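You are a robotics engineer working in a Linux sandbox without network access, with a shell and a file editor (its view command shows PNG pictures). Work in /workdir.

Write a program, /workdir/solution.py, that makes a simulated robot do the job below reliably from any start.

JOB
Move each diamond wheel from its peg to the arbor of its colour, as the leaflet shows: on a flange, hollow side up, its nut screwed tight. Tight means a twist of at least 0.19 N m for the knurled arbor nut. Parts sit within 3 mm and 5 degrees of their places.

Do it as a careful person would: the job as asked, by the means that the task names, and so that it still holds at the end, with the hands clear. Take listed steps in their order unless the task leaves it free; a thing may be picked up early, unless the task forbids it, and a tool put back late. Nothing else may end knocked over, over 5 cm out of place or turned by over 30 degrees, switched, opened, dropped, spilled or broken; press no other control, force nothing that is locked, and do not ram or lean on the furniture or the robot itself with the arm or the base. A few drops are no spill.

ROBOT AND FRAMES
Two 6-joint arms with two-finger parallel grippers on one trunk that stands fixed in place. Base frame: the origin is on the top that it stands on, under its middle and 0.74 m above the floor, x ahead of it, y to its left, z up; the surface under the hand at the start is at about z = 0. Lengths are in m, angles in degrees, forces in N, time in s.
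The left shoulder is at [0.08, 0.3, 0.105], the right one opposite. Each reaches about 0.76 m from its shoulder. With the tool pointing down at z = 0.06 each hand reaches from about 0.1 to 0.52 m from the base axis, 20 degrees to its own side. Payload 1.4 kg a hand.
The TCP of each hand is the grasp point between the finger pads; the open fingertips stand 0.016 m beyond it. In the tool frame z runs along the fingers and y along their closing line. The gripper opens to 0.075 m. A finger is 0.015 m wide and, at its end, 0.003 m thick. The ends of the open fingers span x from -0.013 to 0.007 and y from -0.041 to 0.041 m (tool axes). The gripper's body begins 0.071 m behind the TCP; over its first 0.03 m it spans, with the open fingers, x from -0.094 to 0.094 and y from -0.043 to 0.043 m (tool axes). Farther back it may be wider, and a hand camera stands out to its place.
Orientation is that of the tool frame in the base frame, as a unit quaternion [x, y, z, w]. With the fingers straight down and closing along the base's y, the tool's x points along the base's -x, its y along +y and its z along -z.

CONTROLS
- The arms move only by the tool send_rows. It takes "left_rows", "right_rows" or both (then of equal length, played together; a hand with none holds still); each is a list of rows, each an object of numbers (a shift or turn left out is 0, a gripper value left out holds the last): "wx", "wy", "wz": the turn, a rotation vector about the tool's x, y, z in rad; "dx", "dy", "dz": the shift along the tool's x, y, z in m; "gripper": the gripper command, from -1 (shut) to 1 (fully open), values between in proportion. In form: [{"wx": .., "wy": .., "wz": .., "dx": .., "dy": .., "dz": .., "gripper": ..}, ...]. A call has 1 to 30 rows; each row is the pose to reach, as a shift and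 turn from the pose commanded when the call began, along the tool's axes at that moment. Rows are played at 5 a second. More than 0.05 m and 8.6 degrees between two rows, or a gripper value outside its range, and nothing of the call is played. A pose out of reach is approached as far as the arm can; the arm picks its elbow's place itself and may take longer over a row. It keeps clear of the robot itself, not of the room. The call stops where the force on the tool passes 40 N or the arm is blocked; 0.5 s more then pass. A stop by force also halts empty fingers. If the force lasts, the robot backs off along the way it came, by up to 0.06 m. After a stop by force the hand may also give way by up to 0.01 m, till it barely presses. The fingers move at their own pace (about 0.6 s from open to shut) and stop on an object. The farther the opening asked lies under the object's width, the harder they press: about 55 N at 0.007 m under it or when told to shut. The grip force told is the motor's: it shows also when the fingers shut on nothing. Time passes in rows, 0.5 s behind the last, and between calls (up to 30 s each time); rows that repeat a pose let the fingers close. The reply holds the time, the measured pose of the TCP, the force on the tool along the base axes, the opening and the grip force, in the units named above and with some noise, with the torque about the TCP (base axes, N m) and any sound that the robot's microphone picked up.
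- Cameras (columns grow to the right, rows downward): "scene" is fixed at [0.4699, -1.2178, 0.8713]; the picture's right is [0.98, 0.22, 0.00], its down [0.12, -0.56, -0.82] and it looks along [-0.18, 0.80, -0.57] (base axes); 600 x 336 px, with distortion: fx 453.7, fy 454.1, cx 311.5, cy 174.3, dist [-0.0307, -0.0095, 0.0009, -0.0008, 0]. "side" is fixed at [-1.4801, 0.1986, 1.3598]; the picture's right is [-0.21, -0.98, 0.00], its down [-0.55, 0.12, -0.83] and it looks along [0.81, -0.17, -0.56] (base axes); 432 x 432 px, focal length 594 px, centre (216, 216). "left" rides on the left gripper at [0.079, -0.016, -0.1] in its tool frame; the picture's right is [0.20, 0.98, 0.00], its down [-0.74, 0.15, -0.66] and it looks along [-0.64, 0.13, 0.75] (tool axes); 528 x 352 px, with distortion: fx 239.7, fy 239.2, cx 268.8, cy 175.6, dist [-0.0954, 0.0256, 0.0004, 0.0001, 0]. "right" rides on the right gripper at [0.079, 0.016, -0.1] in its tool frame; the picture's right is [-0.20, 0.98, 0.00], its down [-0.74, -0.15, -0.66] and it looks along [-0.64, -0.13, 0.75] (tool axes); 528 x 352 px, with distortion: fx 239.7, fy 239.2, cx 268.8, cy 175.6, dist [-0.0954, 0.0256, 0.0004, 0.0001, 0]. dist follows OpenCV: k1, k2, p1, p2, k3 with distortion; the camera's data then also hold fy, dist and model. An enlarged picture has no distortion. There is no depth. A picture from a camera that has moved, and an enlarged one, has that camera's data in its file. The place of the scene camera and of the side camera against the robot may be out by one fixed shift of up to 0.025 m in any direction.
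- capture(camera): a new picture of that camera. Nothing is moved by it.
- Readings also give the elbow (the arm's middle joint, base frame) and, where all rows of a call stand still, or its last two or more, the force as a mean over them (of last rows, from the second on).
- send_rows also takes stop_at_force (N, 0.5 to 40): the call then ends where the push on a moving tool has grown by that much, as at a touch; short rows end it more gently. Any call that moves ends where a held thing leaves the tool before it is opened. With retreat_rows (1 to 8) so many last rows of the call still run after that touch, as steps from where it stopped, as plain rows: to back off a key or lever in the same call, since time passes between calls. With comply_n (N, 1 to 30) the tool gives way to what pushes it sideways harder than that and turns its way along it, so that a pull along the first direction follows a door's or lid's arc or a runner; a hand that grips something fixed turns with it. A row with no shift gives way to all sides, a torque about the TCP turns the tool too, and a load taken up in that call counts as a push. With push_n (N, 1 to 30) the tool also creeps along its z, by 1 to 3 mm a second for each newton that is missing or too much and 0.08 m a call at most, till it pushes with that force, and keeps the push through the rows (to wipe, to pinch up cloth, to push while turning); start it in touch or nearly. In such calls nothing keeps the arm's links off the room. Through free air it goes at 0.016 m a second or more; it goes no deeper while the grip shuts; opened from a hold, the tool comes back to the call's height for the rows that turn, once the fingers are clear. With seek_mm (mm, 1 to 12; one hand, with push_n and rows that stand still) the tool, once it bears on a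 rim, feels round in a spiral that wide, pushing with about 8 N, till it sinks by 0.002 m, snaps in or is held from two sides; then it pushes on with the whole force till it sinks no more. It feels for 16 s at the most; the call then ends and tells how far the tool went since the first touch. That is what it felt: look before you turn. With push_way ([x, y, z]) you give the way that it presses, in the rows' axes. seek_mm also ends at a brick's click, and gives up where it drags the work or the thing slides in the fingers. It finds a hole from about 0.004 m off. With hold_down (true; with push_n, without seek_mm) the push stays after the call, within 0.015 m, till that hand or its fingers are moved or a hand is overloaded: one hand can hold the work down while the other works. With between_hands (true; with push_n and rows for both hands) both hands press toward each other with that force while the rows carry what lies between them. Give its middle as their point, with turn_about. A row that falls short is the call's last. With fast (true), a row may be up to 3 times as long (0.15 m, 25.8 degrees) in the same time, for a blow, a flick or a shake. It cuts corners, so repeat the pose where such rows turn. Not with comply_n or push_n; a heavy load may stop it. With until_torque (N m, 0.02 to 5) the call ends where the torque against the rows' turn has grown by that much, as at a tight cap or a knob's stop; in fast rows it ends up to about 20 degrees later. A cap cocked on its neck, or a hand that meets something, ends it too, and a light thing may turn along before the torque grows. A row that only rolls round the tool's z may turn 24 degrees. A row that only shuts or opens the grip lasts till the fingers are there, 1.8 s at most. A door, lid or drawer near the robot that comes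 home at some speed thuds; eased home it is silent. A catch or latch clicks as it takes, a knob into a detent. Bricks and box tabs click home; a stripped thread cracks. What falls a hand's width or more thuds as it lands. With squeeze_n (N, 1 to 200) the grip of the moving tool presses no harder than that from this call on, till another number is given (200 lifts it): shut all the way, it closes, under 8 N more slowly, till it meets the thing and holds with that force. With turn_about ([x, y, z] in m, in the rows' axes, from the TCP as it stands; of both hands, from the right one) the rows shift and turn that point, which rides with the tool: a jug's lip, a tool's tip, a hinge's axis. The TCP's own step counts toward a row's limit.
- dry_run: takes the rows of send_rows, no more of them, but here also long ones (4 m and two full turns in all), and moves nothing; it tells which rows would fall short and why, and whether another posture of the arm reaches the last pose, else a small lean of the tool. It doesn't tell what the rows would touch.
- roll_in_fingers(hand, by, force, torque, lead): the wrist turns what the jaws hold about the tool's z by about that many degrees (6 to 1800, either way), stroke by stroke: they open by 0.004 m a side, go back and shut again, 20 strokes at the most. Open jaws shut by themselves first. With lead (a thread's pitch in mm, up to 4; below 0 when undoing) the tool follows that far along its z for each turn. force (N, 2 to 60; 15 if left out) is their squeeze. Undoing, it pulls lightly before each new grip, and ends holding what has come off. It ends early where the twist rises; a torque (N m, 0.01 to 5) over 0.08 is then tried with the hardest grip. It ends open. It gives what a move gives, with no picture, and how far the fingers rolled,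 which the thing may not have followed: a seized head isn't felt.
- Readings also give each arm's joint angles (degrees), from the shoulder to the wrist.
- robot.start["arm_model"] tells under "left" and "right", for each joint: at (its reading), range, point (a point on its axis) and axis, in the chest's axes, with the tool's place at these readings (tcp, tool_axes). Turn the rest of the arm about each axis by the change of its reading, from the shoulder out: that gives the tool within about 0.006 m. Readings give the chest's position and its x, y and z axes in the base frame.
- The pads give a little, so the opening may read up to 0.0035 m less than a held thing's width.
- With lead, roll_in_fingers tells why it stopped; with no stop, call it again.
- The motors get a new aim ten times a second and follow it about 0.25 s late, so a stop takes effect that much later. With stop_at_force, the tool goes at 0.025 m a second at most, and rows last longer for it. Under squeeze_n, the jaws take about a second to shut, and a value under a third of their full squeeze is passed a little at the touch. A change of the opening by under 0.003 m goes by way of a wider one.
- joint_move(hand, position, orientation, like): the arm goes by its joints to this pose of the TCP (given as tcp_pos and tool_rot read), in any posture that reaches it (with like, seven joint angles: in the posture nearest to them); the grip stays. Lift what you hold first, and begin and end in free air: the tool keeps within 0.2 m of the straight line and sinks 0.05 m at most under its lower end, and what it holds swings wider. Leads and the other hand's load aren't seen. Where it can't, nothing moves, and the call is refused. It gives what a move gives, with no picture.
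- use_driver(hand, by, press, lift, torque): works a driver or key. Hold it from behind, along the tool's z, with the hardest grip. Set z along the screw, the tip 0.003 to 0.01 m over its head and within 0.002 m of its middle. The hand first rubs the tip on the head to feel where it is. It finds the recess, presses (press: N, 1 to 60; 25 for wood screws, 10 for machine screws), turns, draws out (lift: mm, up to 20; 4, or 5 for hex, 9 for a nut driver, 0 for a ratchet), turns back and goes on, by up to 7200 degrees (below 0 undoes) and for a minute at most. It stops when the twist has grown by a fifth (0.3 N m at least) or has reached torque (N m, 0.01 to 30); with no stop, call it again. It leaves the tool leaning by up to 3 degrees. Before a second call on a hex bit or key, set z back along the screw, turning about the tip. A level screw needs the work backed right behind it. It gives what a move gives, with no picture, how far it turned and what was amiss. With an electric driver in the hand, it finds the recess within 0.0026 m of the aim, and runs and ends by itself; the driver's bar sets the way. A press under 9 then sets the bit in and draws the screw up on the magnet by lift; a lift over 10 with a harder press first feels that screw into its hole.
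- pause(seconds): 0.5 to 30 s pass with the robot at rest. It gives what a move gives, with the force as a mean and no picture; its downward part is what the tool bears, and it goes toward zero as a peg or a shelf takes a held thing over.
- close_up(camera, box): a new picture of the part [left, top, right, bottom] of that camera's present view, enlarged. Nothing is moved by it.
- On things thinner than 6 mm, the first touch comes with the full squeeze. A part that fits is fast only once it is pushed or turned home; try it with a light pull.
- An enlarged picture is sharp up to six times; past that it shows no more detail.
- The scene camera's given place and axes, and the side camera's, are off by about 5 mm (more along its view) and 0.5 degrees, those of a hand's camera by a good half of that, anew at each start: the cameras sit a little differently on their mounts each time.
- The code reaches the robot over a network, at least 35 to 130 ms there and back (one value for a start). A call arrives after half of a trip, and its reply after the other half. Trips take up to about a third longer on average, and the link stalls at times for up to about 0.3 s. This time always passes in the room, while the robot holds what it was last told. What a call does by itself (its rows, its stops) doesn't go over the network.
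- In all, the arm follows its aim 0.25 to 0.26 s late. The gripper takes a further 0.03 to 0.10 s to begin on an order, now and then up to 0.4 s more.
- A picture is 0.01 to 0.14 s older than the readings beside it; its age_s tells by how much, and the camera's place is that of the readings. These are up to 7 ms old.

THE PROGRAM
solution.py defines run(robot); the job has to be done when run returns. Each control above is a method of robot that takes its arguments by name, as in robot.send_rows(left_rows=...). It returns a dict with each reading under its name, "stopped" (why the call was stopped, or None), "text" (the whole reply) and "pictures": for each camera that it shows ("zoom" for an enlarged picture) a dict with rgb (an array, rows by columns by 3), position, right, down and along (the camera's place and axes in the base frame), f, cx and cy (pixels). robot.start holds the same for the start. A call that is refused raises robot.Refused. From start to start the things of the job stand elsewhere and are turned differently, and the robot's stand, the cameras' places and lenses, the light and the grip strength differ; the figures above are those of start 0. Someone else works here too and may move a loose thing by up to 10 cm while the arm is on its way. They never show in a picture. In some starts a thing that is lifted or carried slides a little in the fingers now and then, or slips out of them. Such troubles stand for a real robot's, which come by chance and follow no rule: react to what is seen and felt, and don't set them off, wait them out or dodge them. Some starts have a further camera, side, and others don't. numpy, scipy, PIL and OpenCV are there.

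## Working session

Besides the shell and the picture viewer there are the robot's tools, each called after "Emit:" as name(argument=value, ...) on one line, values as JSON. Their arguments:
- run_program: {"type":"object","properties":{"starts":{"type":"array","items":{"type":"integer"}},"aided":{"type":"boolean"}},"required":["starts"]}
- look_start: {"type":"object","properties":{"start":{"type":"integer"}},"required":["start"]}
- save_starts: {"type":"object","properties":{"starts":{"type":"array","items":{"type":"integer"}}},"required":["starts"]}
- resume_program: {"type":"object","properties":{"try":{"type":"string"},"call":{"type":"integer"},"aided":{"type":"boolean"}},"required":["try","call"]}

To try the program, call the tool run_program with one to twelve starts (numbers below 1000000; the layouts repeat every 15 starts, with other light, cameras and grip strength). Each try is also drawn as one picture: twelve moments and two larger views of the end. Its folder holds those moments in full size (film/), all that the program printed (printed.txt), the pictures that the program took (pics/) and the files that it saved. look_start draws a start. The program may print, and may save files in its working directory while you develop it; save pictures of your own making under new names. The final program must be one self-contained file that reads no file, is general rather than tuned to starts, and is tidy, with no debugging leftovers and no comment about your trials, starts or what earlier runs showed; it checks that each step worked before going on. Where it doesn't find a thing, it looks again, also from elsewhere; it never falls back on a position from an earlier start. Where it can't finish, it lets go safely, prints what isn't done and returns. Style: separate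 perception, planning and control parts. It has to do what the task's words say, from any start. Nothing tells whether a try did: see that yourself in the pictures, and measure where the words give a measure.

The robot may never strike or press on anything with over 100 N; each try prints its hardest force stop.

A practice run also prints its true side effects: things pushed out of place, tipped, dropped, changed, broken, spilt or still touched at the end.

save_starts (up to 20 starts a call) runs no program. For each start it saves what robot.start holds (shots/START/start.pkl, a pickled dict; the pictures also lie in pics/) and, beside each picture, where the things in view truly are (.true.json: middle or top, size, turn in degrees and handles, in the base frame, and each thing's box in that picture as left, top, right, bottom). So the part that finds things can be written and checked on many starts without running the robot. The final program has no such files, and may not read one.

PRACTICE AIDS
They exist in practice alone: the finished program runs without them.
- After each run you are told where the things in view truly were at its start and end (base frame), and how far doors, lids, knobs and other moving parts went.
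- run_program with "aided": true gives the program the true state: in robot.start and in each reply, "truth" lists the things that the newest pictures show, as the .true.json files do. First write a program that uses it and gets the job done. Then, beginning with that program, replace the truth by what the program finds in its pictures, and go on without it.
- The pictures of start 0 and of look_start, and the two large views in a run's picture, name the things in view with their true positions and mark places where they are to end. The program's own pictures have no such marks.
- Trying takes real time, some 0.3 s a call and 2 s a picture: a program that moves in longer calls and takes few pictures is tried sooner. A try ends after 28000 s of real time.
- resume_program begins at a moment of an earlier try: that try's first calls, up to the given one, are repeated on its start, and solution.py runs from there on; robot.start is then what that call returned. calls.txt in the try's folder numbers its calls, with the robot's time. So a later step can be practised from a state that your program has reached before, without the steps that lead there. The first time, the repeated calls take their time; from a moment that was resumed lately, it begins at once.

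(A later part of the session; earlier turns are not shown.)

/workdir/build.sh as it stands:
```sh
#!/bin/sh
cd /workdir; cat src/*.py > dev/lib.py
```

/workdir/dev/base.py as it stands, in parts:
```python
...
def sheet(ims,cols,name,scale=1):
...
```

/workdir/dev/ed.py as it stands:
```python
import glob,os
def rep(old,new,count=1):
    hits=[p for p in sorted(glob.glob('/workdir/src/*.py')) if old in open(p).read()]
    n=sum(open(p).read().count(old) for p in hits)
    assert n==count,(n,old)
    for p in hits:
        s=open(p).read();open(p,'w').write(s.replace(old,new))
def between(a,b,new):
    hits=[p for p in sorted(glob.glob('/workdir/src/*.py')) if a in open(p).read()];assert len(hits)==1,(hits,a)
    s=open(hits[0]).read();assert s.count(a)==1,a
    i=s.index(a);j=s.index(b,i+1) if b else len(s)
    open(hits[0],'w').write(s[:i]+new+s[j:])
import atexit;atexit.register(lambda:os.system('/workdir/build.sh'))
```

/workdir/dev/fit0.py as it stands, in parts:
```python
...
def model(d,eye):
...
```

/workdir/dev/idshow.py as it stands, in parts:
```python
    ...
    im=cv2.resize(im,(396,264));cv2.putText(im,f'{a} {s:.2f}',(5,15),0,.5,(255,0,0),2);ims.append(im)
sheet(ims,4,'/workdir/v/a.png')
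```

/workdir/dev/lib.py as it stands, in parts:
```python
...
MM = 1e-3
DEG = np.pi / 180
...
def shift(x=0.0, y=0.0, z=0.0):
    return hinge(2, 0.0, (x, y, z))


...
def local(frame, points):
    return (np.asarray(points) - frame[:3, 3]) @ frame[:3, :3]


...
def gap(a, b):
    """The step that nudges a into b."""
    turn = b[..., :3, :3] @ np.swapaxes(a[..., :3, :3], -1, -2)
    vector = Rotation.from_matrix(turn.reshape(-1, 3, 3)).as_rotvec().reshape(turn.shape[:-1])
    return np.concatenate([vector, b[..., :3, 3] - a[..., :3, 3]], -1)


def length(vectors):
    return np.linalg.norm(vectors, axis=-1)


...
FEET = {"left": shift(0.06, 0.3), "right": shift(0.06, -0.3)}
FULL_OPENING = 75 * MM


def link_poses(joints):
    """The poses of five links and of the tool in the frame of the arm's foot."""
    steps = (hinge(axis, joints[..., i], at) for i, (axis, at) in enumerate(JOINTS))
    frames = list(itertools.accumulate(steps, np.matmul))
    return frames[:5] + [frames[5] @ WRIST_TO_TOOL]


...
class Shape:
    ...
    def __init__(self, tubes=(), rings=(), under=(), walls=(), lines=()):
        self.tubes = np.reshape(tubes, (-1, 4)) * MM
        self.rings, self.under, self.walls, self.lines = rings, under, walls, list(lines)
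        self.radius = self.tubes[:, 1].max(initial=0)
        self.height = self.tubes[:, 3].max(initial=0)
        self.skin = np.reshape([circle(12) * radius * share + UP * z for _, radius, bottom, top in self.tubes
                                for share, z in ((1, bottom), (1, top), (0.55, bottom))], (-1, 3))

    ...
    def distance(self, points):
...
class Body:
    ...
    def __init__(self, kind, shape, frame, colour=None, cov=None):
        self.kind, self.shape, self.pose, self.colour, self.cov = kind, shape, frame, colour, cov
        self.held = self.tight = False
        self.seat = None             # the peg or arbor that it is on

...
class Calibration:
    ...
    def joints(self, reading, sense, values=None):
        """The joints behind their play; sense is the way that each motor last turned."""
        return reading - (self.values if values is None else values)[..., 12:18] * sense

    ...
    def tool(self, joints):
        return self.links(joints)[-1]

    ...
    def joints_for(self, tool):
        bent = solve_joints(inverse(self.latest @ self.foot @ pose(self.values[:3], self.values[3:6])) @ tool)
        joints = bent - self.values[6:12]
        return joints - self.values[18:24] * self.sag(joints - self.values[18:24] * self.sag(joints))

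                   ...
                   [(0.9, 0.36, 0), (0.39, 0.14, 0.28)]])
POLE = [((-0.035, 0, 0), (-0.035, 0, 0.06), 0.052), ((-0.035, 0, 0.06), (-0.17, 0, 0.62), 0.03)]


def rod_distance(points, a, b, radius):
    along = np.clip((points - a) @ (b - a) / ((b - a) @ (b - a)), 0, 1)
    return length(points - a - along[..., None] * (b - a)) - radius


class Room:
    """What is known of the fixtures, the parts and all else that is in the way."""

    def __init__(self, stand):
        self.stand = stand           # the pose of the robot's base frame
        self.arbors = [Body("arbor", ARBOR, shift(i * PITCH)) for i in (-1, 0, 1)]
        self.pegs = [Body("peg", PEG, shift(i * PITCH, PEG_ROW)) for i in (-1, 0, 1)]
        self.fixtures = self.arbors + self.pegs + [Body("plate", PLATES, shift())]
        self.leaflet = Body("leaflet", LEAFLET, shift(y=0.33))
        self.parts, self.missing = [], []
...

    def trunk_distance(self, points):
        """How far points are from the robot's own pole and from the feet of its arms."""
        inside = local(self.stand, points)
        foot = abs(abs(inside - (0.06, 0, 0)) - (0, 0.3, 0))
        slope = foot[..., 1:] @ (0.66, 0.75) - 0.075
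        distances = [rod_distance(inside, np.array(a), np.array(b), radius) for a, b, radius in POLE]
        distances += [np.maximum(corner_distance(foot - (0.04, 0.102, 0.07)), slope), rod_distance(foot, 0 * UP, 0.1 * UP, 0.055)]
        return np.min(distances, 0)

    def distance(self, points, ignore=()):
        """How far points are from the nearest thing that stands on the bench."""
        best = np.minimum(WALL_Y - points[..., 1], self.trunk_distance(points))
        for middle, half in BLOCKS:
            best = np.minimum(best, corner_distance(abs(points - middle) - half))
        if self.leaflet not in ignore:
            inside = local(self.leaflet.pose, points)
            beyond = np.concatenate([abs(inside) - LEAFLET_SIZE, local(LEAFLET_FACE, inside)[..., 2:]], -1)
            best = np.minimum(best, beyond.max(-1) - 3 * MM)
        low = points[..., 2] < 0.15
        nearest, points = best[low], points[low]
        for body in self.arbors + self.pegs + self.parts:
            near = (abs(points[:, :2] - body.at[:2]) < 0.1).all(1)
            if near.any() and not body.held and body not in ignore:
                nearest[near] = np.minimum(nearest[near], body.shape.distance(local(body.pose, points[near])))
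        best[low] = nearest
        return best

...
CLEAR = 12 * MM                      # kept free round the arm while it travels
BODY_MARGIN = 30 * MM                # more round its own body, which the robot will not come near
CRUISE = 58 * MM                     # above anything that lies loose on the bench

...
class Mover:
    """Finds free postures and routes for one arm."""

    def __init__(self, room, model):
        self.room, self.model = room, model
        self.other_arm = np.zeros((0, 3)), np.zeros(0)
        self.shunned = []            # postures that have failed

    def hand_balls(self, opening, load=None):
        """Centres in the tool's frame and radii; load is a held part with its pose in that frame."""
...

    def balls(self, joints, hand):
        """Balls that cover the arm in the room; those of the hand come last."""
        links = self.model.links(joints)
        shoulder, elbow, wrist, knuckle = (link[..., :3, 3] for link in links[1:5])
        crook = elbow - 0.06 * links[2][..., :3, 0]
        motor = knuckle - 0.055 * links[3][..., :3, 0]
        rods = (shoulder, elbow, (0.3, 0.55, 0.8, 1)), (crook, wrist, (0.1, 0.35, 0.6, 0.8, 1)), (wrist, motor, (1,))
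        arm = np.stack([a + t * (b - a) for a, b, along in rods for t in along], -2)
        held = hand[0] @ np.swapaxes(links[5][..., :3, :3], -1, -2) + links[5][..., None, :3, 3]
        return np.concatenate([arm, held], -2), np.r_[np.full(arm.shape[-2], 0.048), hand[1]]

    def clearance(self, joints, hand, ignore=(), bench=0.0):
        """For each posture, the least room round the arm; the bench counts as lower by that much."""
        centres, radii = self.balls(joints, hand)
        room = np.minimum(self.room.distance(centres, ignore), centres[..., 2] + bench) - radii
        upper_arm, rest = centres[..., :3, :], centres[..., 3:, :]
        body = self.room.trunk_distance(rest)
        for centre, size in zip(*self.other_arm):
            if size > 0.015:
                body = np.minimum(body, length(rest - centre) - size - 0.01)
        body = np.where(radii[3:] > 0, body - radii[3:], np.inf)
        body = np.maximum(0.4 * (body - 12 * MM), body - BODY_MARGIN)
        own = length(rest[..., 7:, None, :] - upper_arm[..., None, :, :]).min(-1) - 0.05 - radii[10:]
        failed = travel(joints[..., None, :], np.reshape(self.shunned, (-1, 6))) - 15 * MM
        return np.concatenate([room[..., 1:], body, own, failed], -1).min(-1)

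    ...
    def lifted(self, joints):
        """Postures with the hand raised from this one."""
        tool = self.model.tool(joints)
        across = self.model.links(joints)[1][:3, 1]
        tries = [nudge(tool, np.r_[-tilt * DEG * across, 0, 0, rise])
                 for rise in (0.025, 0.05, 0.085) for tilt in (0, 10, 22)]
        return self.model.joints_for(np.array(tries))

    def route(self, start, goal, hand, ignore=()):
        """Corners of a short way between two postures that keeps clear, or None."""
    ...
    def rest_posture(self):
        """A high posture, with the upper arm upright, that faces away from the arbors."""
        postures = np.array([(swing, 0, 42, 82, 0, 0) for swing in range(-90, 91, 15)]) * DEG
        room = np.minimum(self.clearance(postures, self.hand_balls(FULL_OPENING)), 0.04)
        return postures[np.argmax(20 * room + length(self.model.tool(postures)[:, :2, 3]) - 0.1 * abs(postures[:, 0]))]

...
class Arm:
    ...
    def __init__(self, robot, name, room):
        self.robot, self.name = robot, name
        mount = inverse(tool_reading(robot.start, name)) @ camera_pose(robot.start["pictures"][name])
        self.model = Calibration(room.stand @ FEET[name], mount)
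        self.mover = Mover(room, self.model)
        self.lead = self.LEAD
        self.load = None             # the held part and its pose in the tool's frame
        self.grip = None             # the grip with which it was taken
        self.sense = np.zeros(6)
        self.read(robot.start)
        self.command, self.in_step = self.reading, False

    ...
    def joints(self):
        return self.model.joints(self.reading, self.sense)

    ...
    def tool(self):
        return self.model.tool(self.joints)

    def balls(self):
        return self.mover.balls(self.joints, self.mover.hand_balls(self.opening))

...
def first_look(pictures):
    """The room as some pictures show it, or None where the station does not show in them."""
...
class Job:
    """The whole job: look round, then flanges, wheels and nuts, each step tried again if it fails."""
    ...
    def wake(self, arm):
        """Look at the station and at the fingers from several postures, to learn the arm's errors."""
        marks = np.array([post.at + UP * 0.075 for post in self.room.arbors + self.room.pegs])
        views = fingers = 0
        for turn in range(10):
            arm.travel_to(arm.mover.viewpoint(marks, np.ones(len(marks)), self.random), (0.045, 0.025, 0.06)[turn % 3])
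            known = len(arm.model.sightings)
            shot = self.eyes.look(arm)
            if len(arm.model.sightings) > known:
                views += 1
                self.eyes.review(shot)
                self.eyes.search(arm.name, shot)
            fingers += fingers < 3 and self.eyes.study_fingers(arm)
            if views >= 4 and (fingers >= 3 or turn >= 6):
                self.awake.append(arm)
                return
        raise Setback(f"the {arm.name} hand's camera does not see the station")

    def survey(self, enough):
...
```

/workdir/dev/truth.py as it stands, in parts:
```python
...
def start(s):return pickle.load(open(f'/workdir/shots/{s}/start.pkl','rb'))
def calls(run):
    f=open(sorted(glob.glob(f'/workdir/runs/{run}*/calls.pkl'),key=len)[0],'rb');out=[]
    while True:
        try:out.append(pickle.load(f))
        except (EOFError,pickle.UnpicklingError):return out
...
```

```bash
cd /workdir/dev && cat > e.py <<'E'
from ed import *
rep('''POLE = [((-0.035, 0, 0), (-0.035, 0, 0.06), 0.052), ((-0.035, 0, 0.06), (-0.17, 0, 0.62), 0.03)]
''','''# Rods (end, end, radius) in the robot's left half: the pole on its base, and an arm's foot and column.
TRUNK = [((0, 0, 0), (0, 0, 0.022), 0.05), ((0.018, 0, 0.06), (-0.2, 0, 0.6), 0.02),
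         ((0.06, 0.227, 0.028), (0.06, 0.373, 0.028), 0.044), ((0.06, 0.3, 0.08), (0.06, 0.3, 0.11), 0.058)]
''')
rep('''class Room:
''','''def trunk_distance(points):
    """How far points of the robot's frame are from its trunk."""
    mirrored = np.where((False, True, False), abs(points), points)
    return np.min([rod_distance(mirrored, np.array(a), np.array(b), radius) for a, b, radius in TRUNK], 0)


class Room:
''')
between('    def trunk_distance(self, points):','    def distance(self, points, ignore=()):','')
rep('self.trunk_distance(points))','trunk_distance(local(self.stand, points)))')
rep('''BODY_MARGIN = 30 * MM                # more round its own body, which the robot will not come near
''','''BODY_MARGIN = 20 * MM                # more round the robot's own body
''')
rep('''    def balls(self, joints, hand):
        """Balls that cover the arm in the room; those of the hand come last."""
        links = self.model.links(joints)
''','''    def balls(self, joints, hand, as_read=False):
        """Balls that cover the arm, the hand's last: in the room, or where the robot itself takes them to be."""
        links = [FEET[self.name] @ link for link in link_poses(joints)] if as_read else self.model.links(joints)
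''')
rep('''    def __init__(self, room, model):
        self.room, self.model = room, model
''','''    def __init__(self, room, name, model):
        self.room, self.name, self.model = room, name, model
''')
rep('Mover(room, self.model)','Mover(room, name, self.model)')
rep('''        body = self.room.trunk_distance(rest)
''','''        as_read = self.balls(joints, hand, as_read=True)[0][..., 3:, :]
        body = np.minimum(trunk_distance(local(self.room.stand, rest)), trunk_distance(as_read))
''')
rep("body = np.minimum(body, length(rest - centre) - size - 0.01)","body = np.minimum(body, length(rest - centre) - size - 0.02)")
rep("np.maximum(0.4 * (body - 12 * MM), body - BODY_MARGIN)","np.maximum(0.45 * (body - 2 * MM), body - BODY_MARGIN)")
rep('''                self.awake.append(arm)
''','''                self.awake.append(arm)
                as_read = self.room.stand @ FEET[arm.name] @ link_poses(MIDDLE_POSTURE)[-1]
                self.room.stand = shift(*gap(as_read, arm.model.tool(MIDDLE_POSTURE))[3:5]) @ self.room.stand
''')
rep('''FULL_OPENING = 75 * MM
''','''MIDDLE_POSTURE = np.array([0, 25, 74, 81, 0, 0]) * DEG      # here the tool is close to where it is read
FULL_OPENING = 75 * MM
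''')
E
python e.py; python t.py 2 6 11 12 | grep -E '==|flange'; cd ..;  W=220 ./lg 016_start8 44 50 'look'; grep -a "^ *47" runs/016_start8/calls.txt | cut -c1-300;  W=220 ./lg 016_start10 0 60 'look|ident|exam'; python - <<'E'
import sys;sys.path.insert(0,'dev')
import truth as TR
C=TR.calls('016_start8');print(C[47][2]['text'][:500])
E
```

```text
== 2 right [-90.   0.  42.  82.   0.   0.] [90.  0. 42. 82.  0.  0.]
   flange [-0.11 -0.17] blue arbor right 0.07 0 75 [ 40. -22. 139.  63.  -0.  32.] 0.4s 
   flange [-0.3  -0.04] red arbor right 0.0 0 75 [80. 25. 91. 64. -0. 12.] 0.4s 
   flange [-0.41  0.  ] green arbor right 0.93 15 75 [ 90.  32.  78.  54.  -4. -15.] 0.4s 
== 6 right [-90.   0.  42.  82.   0.   0.] [90.  0. 42. 82.  0.  0.]
   flange [-0.09 -0.16] blue arbor right 1.59 -20 75 [ 14.  -9. 137.  71.  -7.  20.] 0.3s 
   flange [-0.25  0.07] red arbor right 0.0 0 75 [69. 30. 83. 67. -0.  1.] 0.5s 
   flange [-0.31  0.2 ] green arbor right 0.44 -5 75 [  76.   52.   47.   79.    5. -104.] 0.3s 
== 11 right [-90.   0.  42.  82.   0.   0.] [90.  0. 42. 82.  0.  0.]
   flange [-0.07 -0.12] blue arbor right 0.03 0 75 [ 41. -21. 139.  62.  -0.  34.] 0.4s 
   flange [-0.24  0.04] green arbor right 0.01 0 75 [ 80.  27.  87.  65.   0. -17.] 0.4s 
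   flange [-0.38  0.05] red arbor right 2.07 20 75 [93. 32. 79. 51. 11. 31.] 0.2s 
== 12 left [90.  0. 42. 82.  0.  0.] [-75.   0.  42.  82.   0.   0.]
   flange [-0.17 -0.22] blue arbor left 0.01 0 75 [110. -10. 131.  59.   0. -18.] 0.5s 
   flange [-0.25  0.04] green arbor left 0.0 0 75 [50. 23. 93. 63.  0. -2.] 0.5s 
   flange [-0.29  0.28] red arbor left 1.11 -20 75 [  43.   57.   43.   74.   19. -108.] 0.2s 
#44 t40  mv r [ 92.7 -8.4 19.1 -8.6 37.3 -20.7] err [ 0.2 0.2 0. -0.1 0.3 0.3] [-0. 0.3 -1.1] F [-0.1, 0.4, -1.1] tw 0.01 w 75.1
#46 t40  ident flange [-235.7 -103.8 7. ] 0.75 (([-238. , -105.3, -0. ]), (0.0)) true-seen [1.1 0.7 0. ] tilt 0 yaw -141.0 0.4s
#46 t40 MEASURE flange True 0.74 [-238. -105.3 -0.1] moved [-2.3 -1.5 -0.1] lean 0.16 seat None true-seen [1.1 0.7 0.1] tilt 0 yaw -141.0
#46 t40  trim None [ 3. -0.2 -1.5]
#47 t42 PRINT Setback: the right arm was stopped: out of reach.
#47 t42 STEP
#49 t46  mv r [ -0.2 -3.1 -11.3 14.3 0. -0.2] err [-0.2 -0.1 0. -0.1 0.2 -0. ] [0.5 1. 0.1] F [0.3, 0.3, 0.0] tw -0.04 w 75.1
#49 t46 STEP flange
#49 t46 PLAN flange [-258.1 74.6 -0. ] -> blue arbor ('right', (0.0), (0.0), (75.0), ([73., 31., 80., 65., 0., -2.]), ([130., 0., 28.])) 0.5s
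#49 t46 == take
#50 t47  jaws 75.0 75.1
#50 t47  route 3 [73. 31. 80. 65. 0. -2.] 0.2s
47 41.6 s send_rows
#0 t0  leaflet [ 52. 322.] -1.0
#10 t0 SEARCH missing ['nut', 'nut', 'flange'] 0.7s
#17 t0 SEARCH missing ['nut', 'nut', 'flange'] 0.5s
#23 t0 SEARCH missing ['flange'] 0.5s
#26 t0 SEARCH missing ['flange'] 0.2s
#30 t0 SEARCH missing ['flange'] 0.2s
#34 t0 SEARCH missing ['flange'] 0.3s
#37 t0 SEARCH missing ['flange'] 0.2s
#41 t0 SEARCH missing ['flange'] 0.3s
#41 t0  route None [90. 0. 42. 82. 0. 0.] 1.5s
#41 t0 PRINT Setback: the left arm finds no free way.
#41 t0 STEP
#41 t0 Traceback (most recent call last):
"/workdir/dev/wrap.py", line 84, in run
ib.run(robot)
~~^^^^^^^
"/workdir/dev/lib.py", line 1939, in run
obot, room).work()
~~~~~~~~~~~~~~~~^^
"/workdir/dev/lib.py", line 1925, in work
attempt(self.survey, lambda: not self.room.missing)
~~~~~~~^^^^^^^^^^^^^^^^^^^^^^^^^^^^^^^^^^^^^^^^^^^^
"/workdir/dev/lib.py", line 1916, in attempt
n action(*arguments)
"/workdir/dev/lib.py", line 1841, in survey
"/workdir/dev/wrap.py", line 24, in g
e.process_time();b=before(*a,**k) if before else None
~^^^^^^^^
"/workdir/dev/wrap.py", line 47, in <lambda>
^^^^
uteError: 'NoneType' object has no attribute 'model'

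#41 t0 END
time: 41.6
left_tcp_pos: [0.0592, 0.6146, 0.421]
left_tool_rot: [-0.621, 0.627, 0.334, 0.33]
left_force: [0.0, -0.2, -2.4]
left_moment: [0.01, 0.06, -0.06]
left_gripper_width: 0.0751
left_grasp_force: 0.1
left_joint angles: [-90.0, 0.4, 0.0, 41.3, 82.3, 90.1, -0.6]
left_elbow: [0.0598, 0.3221, 0.369]
right_tcp_pos: [0.0611, -0.0805, 0.0413]
right_tool_rot: [-0.195, 0.98, 0.023, 0.014]
right_force: [1.3, -0.3, 3.2]
right_moment: [-0.17, -0.06, 0.07]
right_gripper_width: 0.0751
right_grasp_force: 
```

```bash
cd /workdir/dev && cat > t3.py <<'E'
from lib import *
import truth as TR,re
np.set_printoptions(suppress=True,linewidth=200,precision=3)
C=TR.calls('016_start8');print(C[47][2]['stopped'],[l for l in C[47][2]['text'].split('\n') if 'reach' in l])
class R:pass
for N in range(35):
    r=R();r.start=TR.start(N);room=first_look(r.start['pictures']);job=Job(r,room);a,b=job.arms
    out=[]
    for x,y in((b,a),(a,b)):
        x.mover.other_arm=y.balls();h=x.mover.hand_balls(x.opening);c=x.mover.clearance(x.joints,h)
        out+=[x.name,(x.joints/DEG).round(),round(c*1000)]
        if x is b:rt=x.mover.route(x.joints,x.mover.rest_posture(),h);out+=[None if rt is None else len(rt)]
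    if N<15 or out[3] is None or out[2]<15:print(N,*out)
E
python t3.py
```

```text
None ["right hand out of reach, approached as far as the arm can: row 3 (row 3: the arm would meet the robot's body; short by 0.008 m and 0.0 degrees)"]
0 left [ -1. -21. 111.  61.   1.  -1.] 28 3 right [ 1. 26. 74. 81. -1.  1.] 43
1 left [-1.  4. 98. 77.  1. -1.] 37 3 right [ 0. 26. 74. 81. -1.  1.] 45
2 left [-11.   4.  99.  78.   1. -11.] 4 3 right [ 1. 24. 74. 81. -1.  1.] 44
3 left [ -1. -21. 111.  60.   1.  -1.] 28 3 right [ 1. 25. 74. 81. -1.  1.] 44
4 left [-11.   4.  96.  80.   1. -11.] 11 4 right [ 1. 26. 74. 81. -1.  1.] 41
5 left [ -1.   4. 101.  75.   1.  -1.] 37 3 right [ 1. 26. 73. 81. -1. -0.] 45
6 left [-11.   4.  97.  80.   1. -11.] -9 None right [-55.   3. 102.  76.   0. -54.] 37
7 left [ -1.   4. 103.  73.   1.  -1.] 37 3 right [ 1. 26. 74. 81. -1.  1.] 45
8 left [ -1. -21. 111.  60.   1.  -1.] 28 3 right [ 1. 25. 74. 81. -1.  1.] 42
9 right [ 0. 26. 74. 81. -1.  1.] -42 3 left [-1. 25. 76. 79.  1. -1.] 44
10 left [-11.   4. 101.  75.   1. -11.] 37 None right [ 1. 25. 73. 82. -1.  1.] 45
11 left [ -1. -21. 111.  61.   1.  -1.] 28 3 right [ 1. 26. 74. 81. -1. -0.] 43
12 right [ 1. 26. 74. 81. -1.  0.] -45 3 left [-1. 25. 76. 79.  1. -1.] 44
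13 left [-1.  4. 96. 80.  1. -1.] 11 3 right [ 0. 26. 74. 81. -1.  1.] 45
14 left [-1.  4. 99. 77.  1. -1.] 33 3 right [ 1. 25. 74. 81. -1.  1.] 45
17 left [-11.   4.  99.  78.   1. -11.] 0 3 right [ 1. 24. 74. 81. -1.  1.] 44
19 left [-11.   4.  96.  80.   1. -11.] 2 4 right [ 1. 25. 74. 81. -1.  1.] 43
21 left [-11.   4.  97.  80.   1. -11.] 5 4 right [-55.   3. 102.  76.   0. -54.] 37
24 right [ 0. 25. 74. 81. -1.  1.] -42 3 left [-1. 25. 76. 79.  1. -1.] 45
25 left [-11.   4. 101.  75.   1. -11.] 29 None right [ 1. 25. 73. 82. -1.  1.] 45
27 right [ 1. 26. 74. 81. -1.  0.] -44 3 left [-1. 25. 77. 79.  1. -1.] 44
28 left [-1.  4. 96. 80.  1. -1.] 12 3 right [ 1. 26. 74. 81. -1.  1.] 45
32 left [-11.   4.  99.  78.   1. -11.] 3 3 right [ 1. 24. 73. 81. -1.  1.] 44
34 left [-11.   4.  96.  80.   1. -11.] 7 4 right [ 1. 25. 74. 81. -1.  1.] 45
```

```bash
cd /workdir/dev && cat > e.py <<'E'
from ed import *
rep('''        """Postures with the hand raised from this one."""''','''        """Postures with the hand raised from this one, or drawn in."""''')
rep('''        return self.model.joints_for(np.array(tries))
''','''        drawn_in = np.r_[joints[0], np.array((-35, 80, 70, 0)) * DEG, joints[5]]
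        return np.vstack([self.model.joints_for(np.array(tries)), np.linspace(joints, drawn_in, 4)[1:]])
''')
rep("np.reshape(self.shunned, (-1, 6))) - 15 * MM","np.reshape(self.shunned, (-1, 6))) - (12 + 4 * len(self.shunned)) * MM")
E
python e.py; python t3.py | grep None; cd ..; W=230 ./lg 016_start14 268 330 'look|mv |exam|route' | head -50; ls runs/016_start14/o | awk -F_ '$1>270 && $1<330' | tr '\n' ' '
```

```text
None ["right hand out of reach, approached as far as the arm can: row 3 (row 3: the arm would meet the robot's body; short by 0.008 m and 0.0 degrees)"]
#272 t343  trim None [-0.5 0.7 0.5]
#273 t345  jaws 0.0 8.4
#274 t348 == put
#276 t352 PRINT Setback: the right arm was stopped: stopped in row 11 (right hand): the held thing left the tool; the commanded pose is now the measured one.
#276 t352 STEP
#276 t352  LOSE red wheel [ 79.5 88.5 100. ] recover true-seen [ 13.4 -16.4 -90.9] tilt 166 yaw -8.0
#278 t354  jaws 20.0 19.9
#278 t354 STEP wheel
#279 t354  leaflet [ 39.9 318.1] -2.0
#280 t354  ident red wheel [98. 86. 14.] 0.8 (([94.1, 75.9, 36.2]), (164.99)) true-seen [-1.1 -1.6 0.3] tilt 166 yaw -8.0 2.2s
#280 t354 SEARCH missing [] 2.6s
#280 t354 PLAN red wheel [94.1 75.9 36.2] -> red arbor None 0.0s
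#280 t354  LOSE red wheel [94.1 75.9 36.2] start_afresh true-seen [-1.1 -1.6 0.3] tilt 166 yaw -8.0
#280 t354 PRINT Setback: no wheel can be brought to its arbor.
#280 t354 STEP
#280 t354 STEP wheel
#282 t354  ident red wheel [98. 86. 14.] 0.74 (([94. , 74. , 36.1]), (166.21)) true-seen [-1.3 0. 0.5] tilt 166 yaw -8.0 2.8s
#282 t354 SEARCH missing [] 3.1s
#282 t354 PLAN red wheel [94. 74. 36.1] -> red arbor None 0.0s
#282 t354  LOSE red wheel [94. 74. 36.1] start_afresh true-seen [-1.3 0. 0.5] tilt 166 yaw -8.0
#282 t354 PRINT Setback: no wheel can be brought to its arbor.
#282 t354 STEP
#282 t354 STEP wheel
#284 t354  ident red wheel [98. 86. 14.] 0.74 (([93.9, 74. , 36. ]), (166.18)) true-seen [-1.2 0.1 0.6] tilt 166 yaw -8.0 2.6s
#284 t354 SEARCH missing [] 3.0s
#284 t354 PLAN red wheel [93.9 74. 36. ] -> red arbor None 0.0s
#284 t354  LOSE red wheel [93.9 74. 36. ] start_afresh true-seen [-1.2 0.1 0.6] tilt 166 yaw -8.0
#284 t354 PRINT Setback: no wheel can be brought to its arbor.
#284 t354 STEP
#284 t354 STEP nut
#286 t354  ident red wheel [98. 86. 14.] 0.74 (([93.8, 74. , 36.1]), (166.03)) true-seen [-1.1 0.1 0.5] tilt 166 yaw -8.0 2.8s
#286 t354 SEARCH missing [] 3.2s
#286 t354 PLAN nut [ 124.2 -187.6 0. ] -> blue arbor ('right', (0.31), (0.0), (62.0), ([-11., -4., 120., 62., -0., -3.]), ([130., 0., 55.])) 0.7s
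#286 t354 == take
#287 t370  jaws 62.0 62.4
#291 t374 MEASURE nut True 0.88 [ 124. -188. 0.8] moved [-0.2 -0.5 0.8] lean 0.06 seat None true-seen [-0.3 1.4 -0.8] tilt 0 yaw 124.0
#291 t374  trim None [-1.7 0.6 -1.9]
#293 t378  trim None [-0.9 -0.7 -0.3]
#294 t380  jaws 0.0 37.2
#295 t383 == put
#299 t388 LOAD nut True 0.7 [136.5 0.3 79.1] slip [ 0.45 -1.53 0.02] [-2.1 -0.6 0.9] lean 1.74 true-seen [-0.8 -0.2 -0.1] tilt 1 yaw 109.0
#299 t388 == thread_on
#302 t391 LOAD nut True 0.73 [132.7 1.7 74.5] slip [0.1 0.06 0. ] [ 0.1 -0. -0.1] lean 0.66 true-seen [-0.9 0.5 0.5] tilt 1 yaw 109.0
#304 t396  trim None [-0. 0.2 1.1]
#305 t399 == lower
#307 t402  jaws 62.0 62.2
#309 t402 MEASURE nut True 0.88 [129.6 -0.1 55.8] moved [-0.4 -0.1 0.8] lean 0.26 seat blue arbor true-seen [-0.1 0.2 -0.8] tilt 0 yaw 108.0
#309 t402 STEP nut
#309 t402 == screw
#310 t404  jaws 56.0 56.3
0276_job.pkl 0278_job.pkl 0280_ident.jpg 0280_job.pkl 0280_search.jpg 0282_ident.jpg 0282_job.pkl 0282_search.jpg 0284_ident.jpg 0284_job.pkl 0284_search.jpg 0286_ident.jpg 0286_search.jpg 0291_measure.jpg 0299_load.jpg 0302_load.jpg 0309_job.pkl 0309_measure.jpg 
```

```bash
cd /workdir && cat dev/slips.py; cd dev; for r in 013_start0 013_start1 013_start3 013_start7 013_start9 013_start12 014_start1 014_start2 014_start3 014_start4 014_start7 014_start9 014_start11 014_start12 016_start1 016_start2 016_start4 016_start5 016_start6 016_start7 016_start8 016_start9 016_start11 016_start12 016_start14; do grep -a -A12 -E "held thing left|slipped out" ../runs/$r/log.txt | grep -aE "held thing|slipped|tilt" | sed -E 's/.*(#[0-9]+).*(held thing|slipped).*/\n'$r' \1/; s/.* (flange|wheel|nut) .*true-seen(.*)yaw.*/\1 \2/' | tr '\n' ' ' | cut -c1-420; echo; done | grep start
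```

```text
from base import *
import re,glob,sys,truth as TR,lib
for d in sorted(glob.glob(f'/workdir/runs/{sys.argv[1]}*')):
  N=int(d.split('start')[1]);S=TR.station(N);out=[];C=None;takes=0
  for l in open(d+'/log.txt'):
    takes+='== put' in l
    m=re.search(r'#(\d+) t\d+ LOAD ([\w ]+) (True|False) ([\d.]+) .*slip \[(.*?)\] \[(.*?)\]',l)
    if m:
        a,b=[np.array(m.group(i).split(),float) for i in(5,6)]
        if np.linalg.norm(a)>5 or np.linalg.norm(b)>3.5 or m.group(3)=='False':out.append(f'#{m.group(1)} {m.group(2)} {m.group(4)} {a.round()} {b.round()}')
    m=re.search(r'PLAN ([\w ]+) \[',l)
    if m:kind=m.group(1)
    m=re.search(r'STOP (\d+) .*left the tool',l)
    if m:
        C=C or TR.calls(d.split('/')[-1]);n=int(m.group(1));o=f'#{n} DROP {kind}'
        h='left' if 'left_rows' in C[n][1] else 'right';p=lib.local(S,C[n][2][h+'_tcp_pos']);o+=f' tcp{(p*1e3).round()}'
        for k in (2,6,12):
            ts=[t for t in C[min(n+k,len(C)-1)][2].get('truth',[]) if all(w in t['name'] for w in kind.split()) and 'leaflet' not in t['name']]
            if ts:t=min(ts,key=lambda t:np.linalg.norm(lib.local(S,t['centre'])-p));o+=f" {(lib.local(S,t['centre'])*1e3).round()} {t['tilt']}"
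        out.append(o)
  print(N,takes,*[re.sub(' +',' ',o).replace('. ',' ').replace('.]',']') for o in out],sep='\n   ' if out else ' ')
  332 STOP 166 send_rows stopped in row 12 (left hand): the held thing left the tool; the commanded pose is now the measured one  014_start9 #166 wheel  [-0.1 -5.8 -0.3] tilt 7    364 STOP 179 send_rows stopped in row 10 (left hand): the held thing left the tool; the commanded pose is now the measured one  014_start9 #179   824 STOP 441 send_rows stopped in row 10 (left hand): the held thing left the tool; the comman
  214 STOP 104 send_rows stopped in row 8 (right hand): the held thing left the tool; the commanded pose is now the measured one  016_start1 #104 flange  [ 13.7 -21.1 -9.7] tilt 0  flange  [ -93.9 -187.7 -0. ] tilt 0  flange  [ -89.3 -125.7 -0. ] tilt 0  flange  [ -69.9 -127.2 0. ] tilt 0  
  241 STOP 137 send_rows stopped in row 10 (left hand): the held thing left the tool; the commanded pose is now the measured one  016_start9 #137 flange  [ 0.8 -1.4 -27.3] tilt 15  flange  [ 0.3 -0.3 0.2] tilt 15  
  211 STOP 109 send_rows stopped in row 10 (left hand): the held thing left the tool; the commanded pose is now the measured one  016_start12 #109 flange  [ -1.7 -1.9 -31.5] tilt 0  flange  [1. 0.2 0. ] tilt 0    424 STOP 204 send_rows stopped in row 11 (left hand): the held thing left the tool; the commanded pose is now the measured one  016_start12 #204 wheel  [-98.1 31.6 -76.1] tilt 28  wheel  [0.9 0.5 0.3] tilt 2
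  540 STOP 276 send_rows stopped in row 11 (right hand): the held thing left the tool; the commanded pose is now the measured one  016_start14 #276 wheel  [ 13.4 -16.4 -90.9] tilt 166  wheel  [-1.1 -1.6 0.3] tilt 166  wheel  [-1.1 -1.6 0.3] tilt 166  
```

```bash
cd /workdir; W=230 ./lg 016_start9 432 470 'look|exam|route' | head -50; ls runs/016_start9/o | awk -F_ '$1>432 && $1<470' | tr '\n' ' '
```

```text
#432 t721  mv l [ 29.2 -85.9 81. 7.8 -15.7 -26.9] err [-0.2 -0.8 0.7 0.4 0.2 -0.1] [ 0.5 -4. -2.3] F [-1.4, 1.6, -3.5] tw 0.04 w 37.1
#434 t721 LOAD nut True 0.64 [-1.2 -2.3 79.1] slip [-0.95 -2.65 0.49] [-2.2 1.1 1.8] lean 2.4 true-seen [ 0.6 -0.1 -0.1] tilt 1 yaw 74.0
#434 t721 == thread_on
#435 t724  mv l [ 2.3 2.2 -0.4 -0.6 2.6 1.4] err [ 0.1 0.7 0.3 0.7 -0.2 0. ] [-1.4 -3.7 -4.3] F [3.2, -1.1, -1.4] tw -0.05 w 37.1
#437 t724 LOAD nut True 0.54 [ 0.6 -4.5 72.7] slip [ -0.61 -19.78 0.2 ] [-0.8 -1.7 -1.9] lean 18.42 true-seen [-3.8 5.6 -1.6] tilt 4 yaw 74.0
#438 t728  mv l [ 0. 0.9 0. -1.2 -0.3 0. ] err [ 0.3 0.4 -0. 0.8 0.3 0.1] [-0.5 -3.1 -1.6] F [2.1, -1.6, -1.5] tw -0.02 w 37.1
#439 t730  mv l [ 0. 0. 0. -0.8 0. 0. ] err [ 0. -0.1 0. -0.2 0. -0.2] [0.2 0.6 0.2] F [1.6, -2.8, -1.7] tw -0.01 w 37.1
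#440 t732  mv l [0. 0. 0. 0.2 0. 0. ] err [ 0.2 0.2 -0.1 -0.1 -0. 0.1] [-0.6 0.7 0.2] F [1.4, -2.9, -0.9] tw -0.03 w 37.1
#441 t734  mv l [0. 0. 0. 0.1 0. 0. ] err [ 0.1 -0. 0. -0.1 0. -0. ] [-0.1 0.4 0.1] F [0.3, 0.5, -3.3] tw 0.01 w 37.1
#442 t736  mv l [0. 0. 0. 0. 0.2 0. ] err [-0. -0. 0.1 -0.1 -0. -0.1] [ 0.2 0. -0.3] F [1.0, 0.5, -2.3] tw -0.03 w 37.1
#442 t736  trim None [ 0.3 0.5 -1. ]
#443 t739  mv l [0. 4.6 0. 0. 0. 0. ] err [ 0.1 -0.2 -0. -0.6 0.2 0.1] [0.5 2.7 1.1] F [1.6, -0.2, -1.6] tw -0.01 w 37.1
#443 t739 == lower
#444 t742  mv l [10.2 13.8 -7.6 5.4 10.9 7.8] err [-0. -0.9 -0.6 1. 0.4 0. ] [ 1.3 -1. 5.6] F [-1.9, -2.6, 3.1] tw -0.03 w 36.9
#445 t744  mv l [ 0.1 1.1 1. -1.4 -0.3 0.2] err [-0.1 -1.1 -0.9 1.3 0.3 -0.2] [ 1.4 -1.1 7.5] F [0.1, -1.4, 6.5] tw 0.01 w 36.9
#446 t746  mv l [ 0.1 1.2 1.4 -1.8 -0.3 0.2] err [-0.1 -1. -1.4 1.8 0.3 -0.1] [ 1.3 -1.1 9.4] F [1.1, -1.7, 7.9] tw -0.06 w 36.9
#447 t748  jaws 62.0 61.9
#449 t748  ident nut [ 0. 0. 77.] 0.47 (([24.8, 8. , 77.6]), (67.4)) true-seen [-15.1 12.9 -7.1] tilt 16 yaw 77.0 1.6s
#449 t748  LOSE nut [ 0. 0. 55.] measure true-seen [-3. 5. 2.] tilt 16 yaw 77.0
#449 t748 MEASURE nut False 0.47 [ 0. 0. 55.] moved [0. 0. 0.] lean 0.0 seat None true-seen [-3. 5. 2.] tilt 16 yaw 77.0
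#449 t748 PRINT Setback: the nut did not come to rest as it should.
#449 t748 STEP
#449 t748 STEP nut
#450 t748  leaflet [-52. 314.] -2.0
#451 t748  ident nut [-276. 46. 22.] 0.16 (([-261.4, 30.6, -0. ]), (0.0)) true-seen [131.4 -30.6 50. ] tilt 0 yaw -155.0 1.0s
#452 t748  ident nut [120. 122. 22.] 0.46 (([120., 118., 0.]), (0.0)) true-seen [ 10. -118. 50.] tilt 0 yaw 138.0 1.7s
#453 t748  ident nut [-108. 126. 22.] 0.4 (([-119.7, 119.5, 36.7]), (102.67)) true-seen [ -28.6 -108.3 40.2] tilt 0 yaw -155.0 1.9s
#454 t748  ident nut [-126. 176. 22.] 0.33 (([-110.6, 176.8, -0. ]), (0.0)) true-seen [ -19.4 -176.8 50. ] tilt 0 yaw -155.0 1.5s
#454 t748 SEARCH missing ['nut'] 6.4s
#456 t763  mv l [-42.2 21.8 -33.9 15.7 -33.7 104.3] err [-0. -0.6 -0.3 -0.1 -0.3 0. ] [-0.4 0.1 5. ] F [-0.1, -0.5, -0.3] tw 0.03 w 61.9
#458 t763  ident nut [116. 196. 22.] 0.27 (([125.9, 201. , -0. ]), (0.0)) true-seen [ 4.1 -201. 50. ] tilt 0 yaw 138.0 1.3s
#459 t763  ident nut [166. 92. 22.] 0.34 (([173.1, 121.9, 0. ]), (0.0)) true-seen [ -43.1 -121.9 50. ] tilt 0 yaw 138.0 1.5s
#460 t763  ident nut [ 76. -140. 22.] 0.35 (([ 72.2, -153.6, -0. ]), (0.0)) true-seen [ 57.8 153.6 50. ] tilt 0 yaw 138.0 1.1s
#461 t763  ident nut [-12. 196. 22.] 0.34 (([-45.1, 199. , 18.8]), (90.93)) true-seen [ 20.1 -194. 60.6] tilt 16 yaw 77.0 1.3s
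#461 t763 SEARCH missing ['nut'] 5.9s
#464 t778  mv l [ 62.8 5.3 3. 2.4 55.4 -160.4] err [ 0.1 -0. -0.3 -0.3 -0.2 0.1] [-1.7 1.4 0.5] F [2.5, 1.1, -0.1] tw 0.01 w 61.9
#466 t778  ident nut [-46. 198. 22.] 0.35 (([-48.8, 170.2, -0. ]), (0.0)) true-seen [ 45.8 -165.2 57. ] tilt 16 yaw 77.0 1.2s
#467 t778  ident nut [-136. 48. 22.] 0.48 (([-133.1, 48.8, 27.8]), (60.69)) true-seen [-16. -50.2 33.4] tilt 0 yaw -155.0 1.6s
#468 t778  ident nut [ 36. 198. 22.] 0.37 (([ 48.9, 187.8, 0. ]), (0.0)) true-seen [ -51.9 -182.8 57. ] tilt 16 yaw 77.0 1.0s
#469 t778  ident nut [-338. 280. 22.] 0.28 (([-363.5, 301.6, -0. ]), (0.0)) true-seen [ 233.5 -301.6 50. ] tilt 0 yaw -155.0 1.0s
#469 t778 SEARCH missing ['nut'] 5.3s
0434_load.jpg 0437_load.jpg 0449_ident.jpg 0449_job.pkl 0449_measure.jpg 0451_ident.jpg 0452_ident.jpg 0453_ident.jpg 0454_ident.jpg 0454_search.jpg 0458_ident.jpg 0459_ident.jpg 0460_ident.jpg 0461_ident.jpg 0461_search.jpg 0466_ident.jpg 0467_ident.jpg 0468_ident.jpg 0469_ident.jpg 0469_search.jpg 
```

```bash
cd /workdir/dev; cat > sh.py <<'E'
import sys,glob,cv2
from base import sheet
# sh.py cols scale run:n,n ...
ims=[]
for a in sys.argv[3:]:
    run,ns=a.split(':')
    for n in ns.split(','):
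        for f in sorted(glob.glob(f'/workdir/runs/{run}/o/{int(n):04}_*.jpg'))[-1:]:
            im=cv2.imread(f)[...,::-1]
            im=cv2.resize(im[:,-528:] if im.shape[1]==1056 else im,(528,352)).copy();cv2.putText(im,run+' '+n,(5,20),0,.6,(255,60,60),2);ims.append(im)
sheet(ims,int(sys.argv[1]),'/workdir/v/a.png',float(sys.argv[2]))
E
python sh.py 3 1 016_start9:434,437,449 016_start4:252 016_start11:344 016_start6:265; python slips.py 014; python slips.py 016
```

```text
1
   3
   #95 flange 0.76 [ 0 -2 -0] [ 5 -0 4]
11 6
12
   9
   #156 green wheel 0.79 [-2 7 0] [ 2 0 -2]
2 2
3
   12
   #357 nut 0.88 [-1 2 0] [ 3 1 -2]
   #403 nut 0.61 [-1 2 0] [ 5 1 -6]
4
   8
   #159 red wheel 0.79 [-1 6 0] [ 0 -1 -0]
   #185 nut 0.75 [-0 1 0] [ 4 1 -6]
7
   9
   #162 red wheel 0.84 [ 1 5 -0] [-0 0 -2]
   #445 nut 0.77 [ 0 -0 -0] [ 4 1 -5]
9
   10
   #166 DROP blue wheel tcp[117 44 147] [158 73 26] 7 [158 73 26] 7 [158 73 26] 7
   #179 DROP red wheel tcp[ -1 58 142] [124 221 18] 6 [124 221 18] 6 [124 221 18] 6
   #441 DROP nut tcp[ 200 -139 75] [ 204 -144 22] 0 [ 204 -144 22] 0 [ 204 -144 22] 0
   #461 DROP nut tcp[191 83 173] [166 221 19] 90 [166 221 19] 90 [166 221 19] 90
1
   7
   #104 DROP flange tcp[-294 -9 38] [-272 -30 7] 0 [-272 -30 7] 0 [-272 -30 7] 0
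   #327 red wheel 0.85 [1 6 0] [-1 1 -2]
10 0
11
   8
   #320 nut 0.51 [-0 11 0] [5 0 2]
   #329 nut 0.72 [ -0 -13 0] [-6 -0 -1]
   #344 nut 0.47 [0 0 0] [0 0 0]
   #350 nut 0.79 [ 0 4 -0] [ 6 1 -6]
12
   10
   #109 DROP flange tcp[-259 32 52] [-253 32 7] 0 [-253 32 7] 0 [-253 32 7] 0
   #204 DROP blue wheel tcp[-24 115 129] [-88 153 38] 28 [-88 153 38] 28 [-88 153 38] 28
14
   9
   #276 DROP red wheel tcp[ 50 65 128] [93 71 23] 166 [93 71 23] 166 [93 71 23] 166
   #403 nut 0.64 [ 1 -2 0] [-1 -1 4]
2
   7
   #232 red wheel 0.86 [-1 7 0] [ 2 -1 0]
4
   12
   #252 nut 0.48 [0 0 0] [0 0 0]
   #257 nut 0.78 [ 1 2 -0] [ 5 1 -4]
   #281 nut 0.77 [ 0 1 -0] [ 5 1 -6]
5
   11
   #321 nut 0.67 [ 0 -1 0] [-3 -0 1]
   #400 nut 0.59 [ 2 -13 -1] [-5 -1 4]
   #404 nut 0.52 [ 0 -16 -0] [-4 1 -0]
   #408 nut 0.48 [ 0 -21 0] [-5 -0 6]
   #413 nut 0.56 [1 6 0] [ 6 -0 -2]
   #417 nut 0.57 [ 0 -0 0] [-2 -1 5]
6
   9
   #265 nut 0.47 [0 0 0] [0 0 0]
   #270 nut 0.78 [-1 4 0] [ 5 1 -4]
   #293 nut 0.79 [-0 -0 0] [ 3 1 -6]
   #313 nut 0.68 [ 0 -2 0] [-3 -1 2]
7
   10
   #187 green wheel 0.75 [ 1 1 -0] [-4 0 -0]
   #392 nut 0.88 [ 1 0 -1] [ 6 0 -6]
   #412 nut 0.76 [ 1 -2 0] [-3 -1 3]
8
   10
   #152 blue wheel 0.84 [-1 7 0] [ 3 -1 -1]
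   #378 nut 0.77 [-0 8 0] [ 7 0 -4]
9
   9
   #137 DROP flange tcp[12 77 51] [11 79 13] 15 [11 79 13] 15 [11 79 13] 15
   #437 nut 0.54 [ -1 -20 0] [-1 -2 -2]
```

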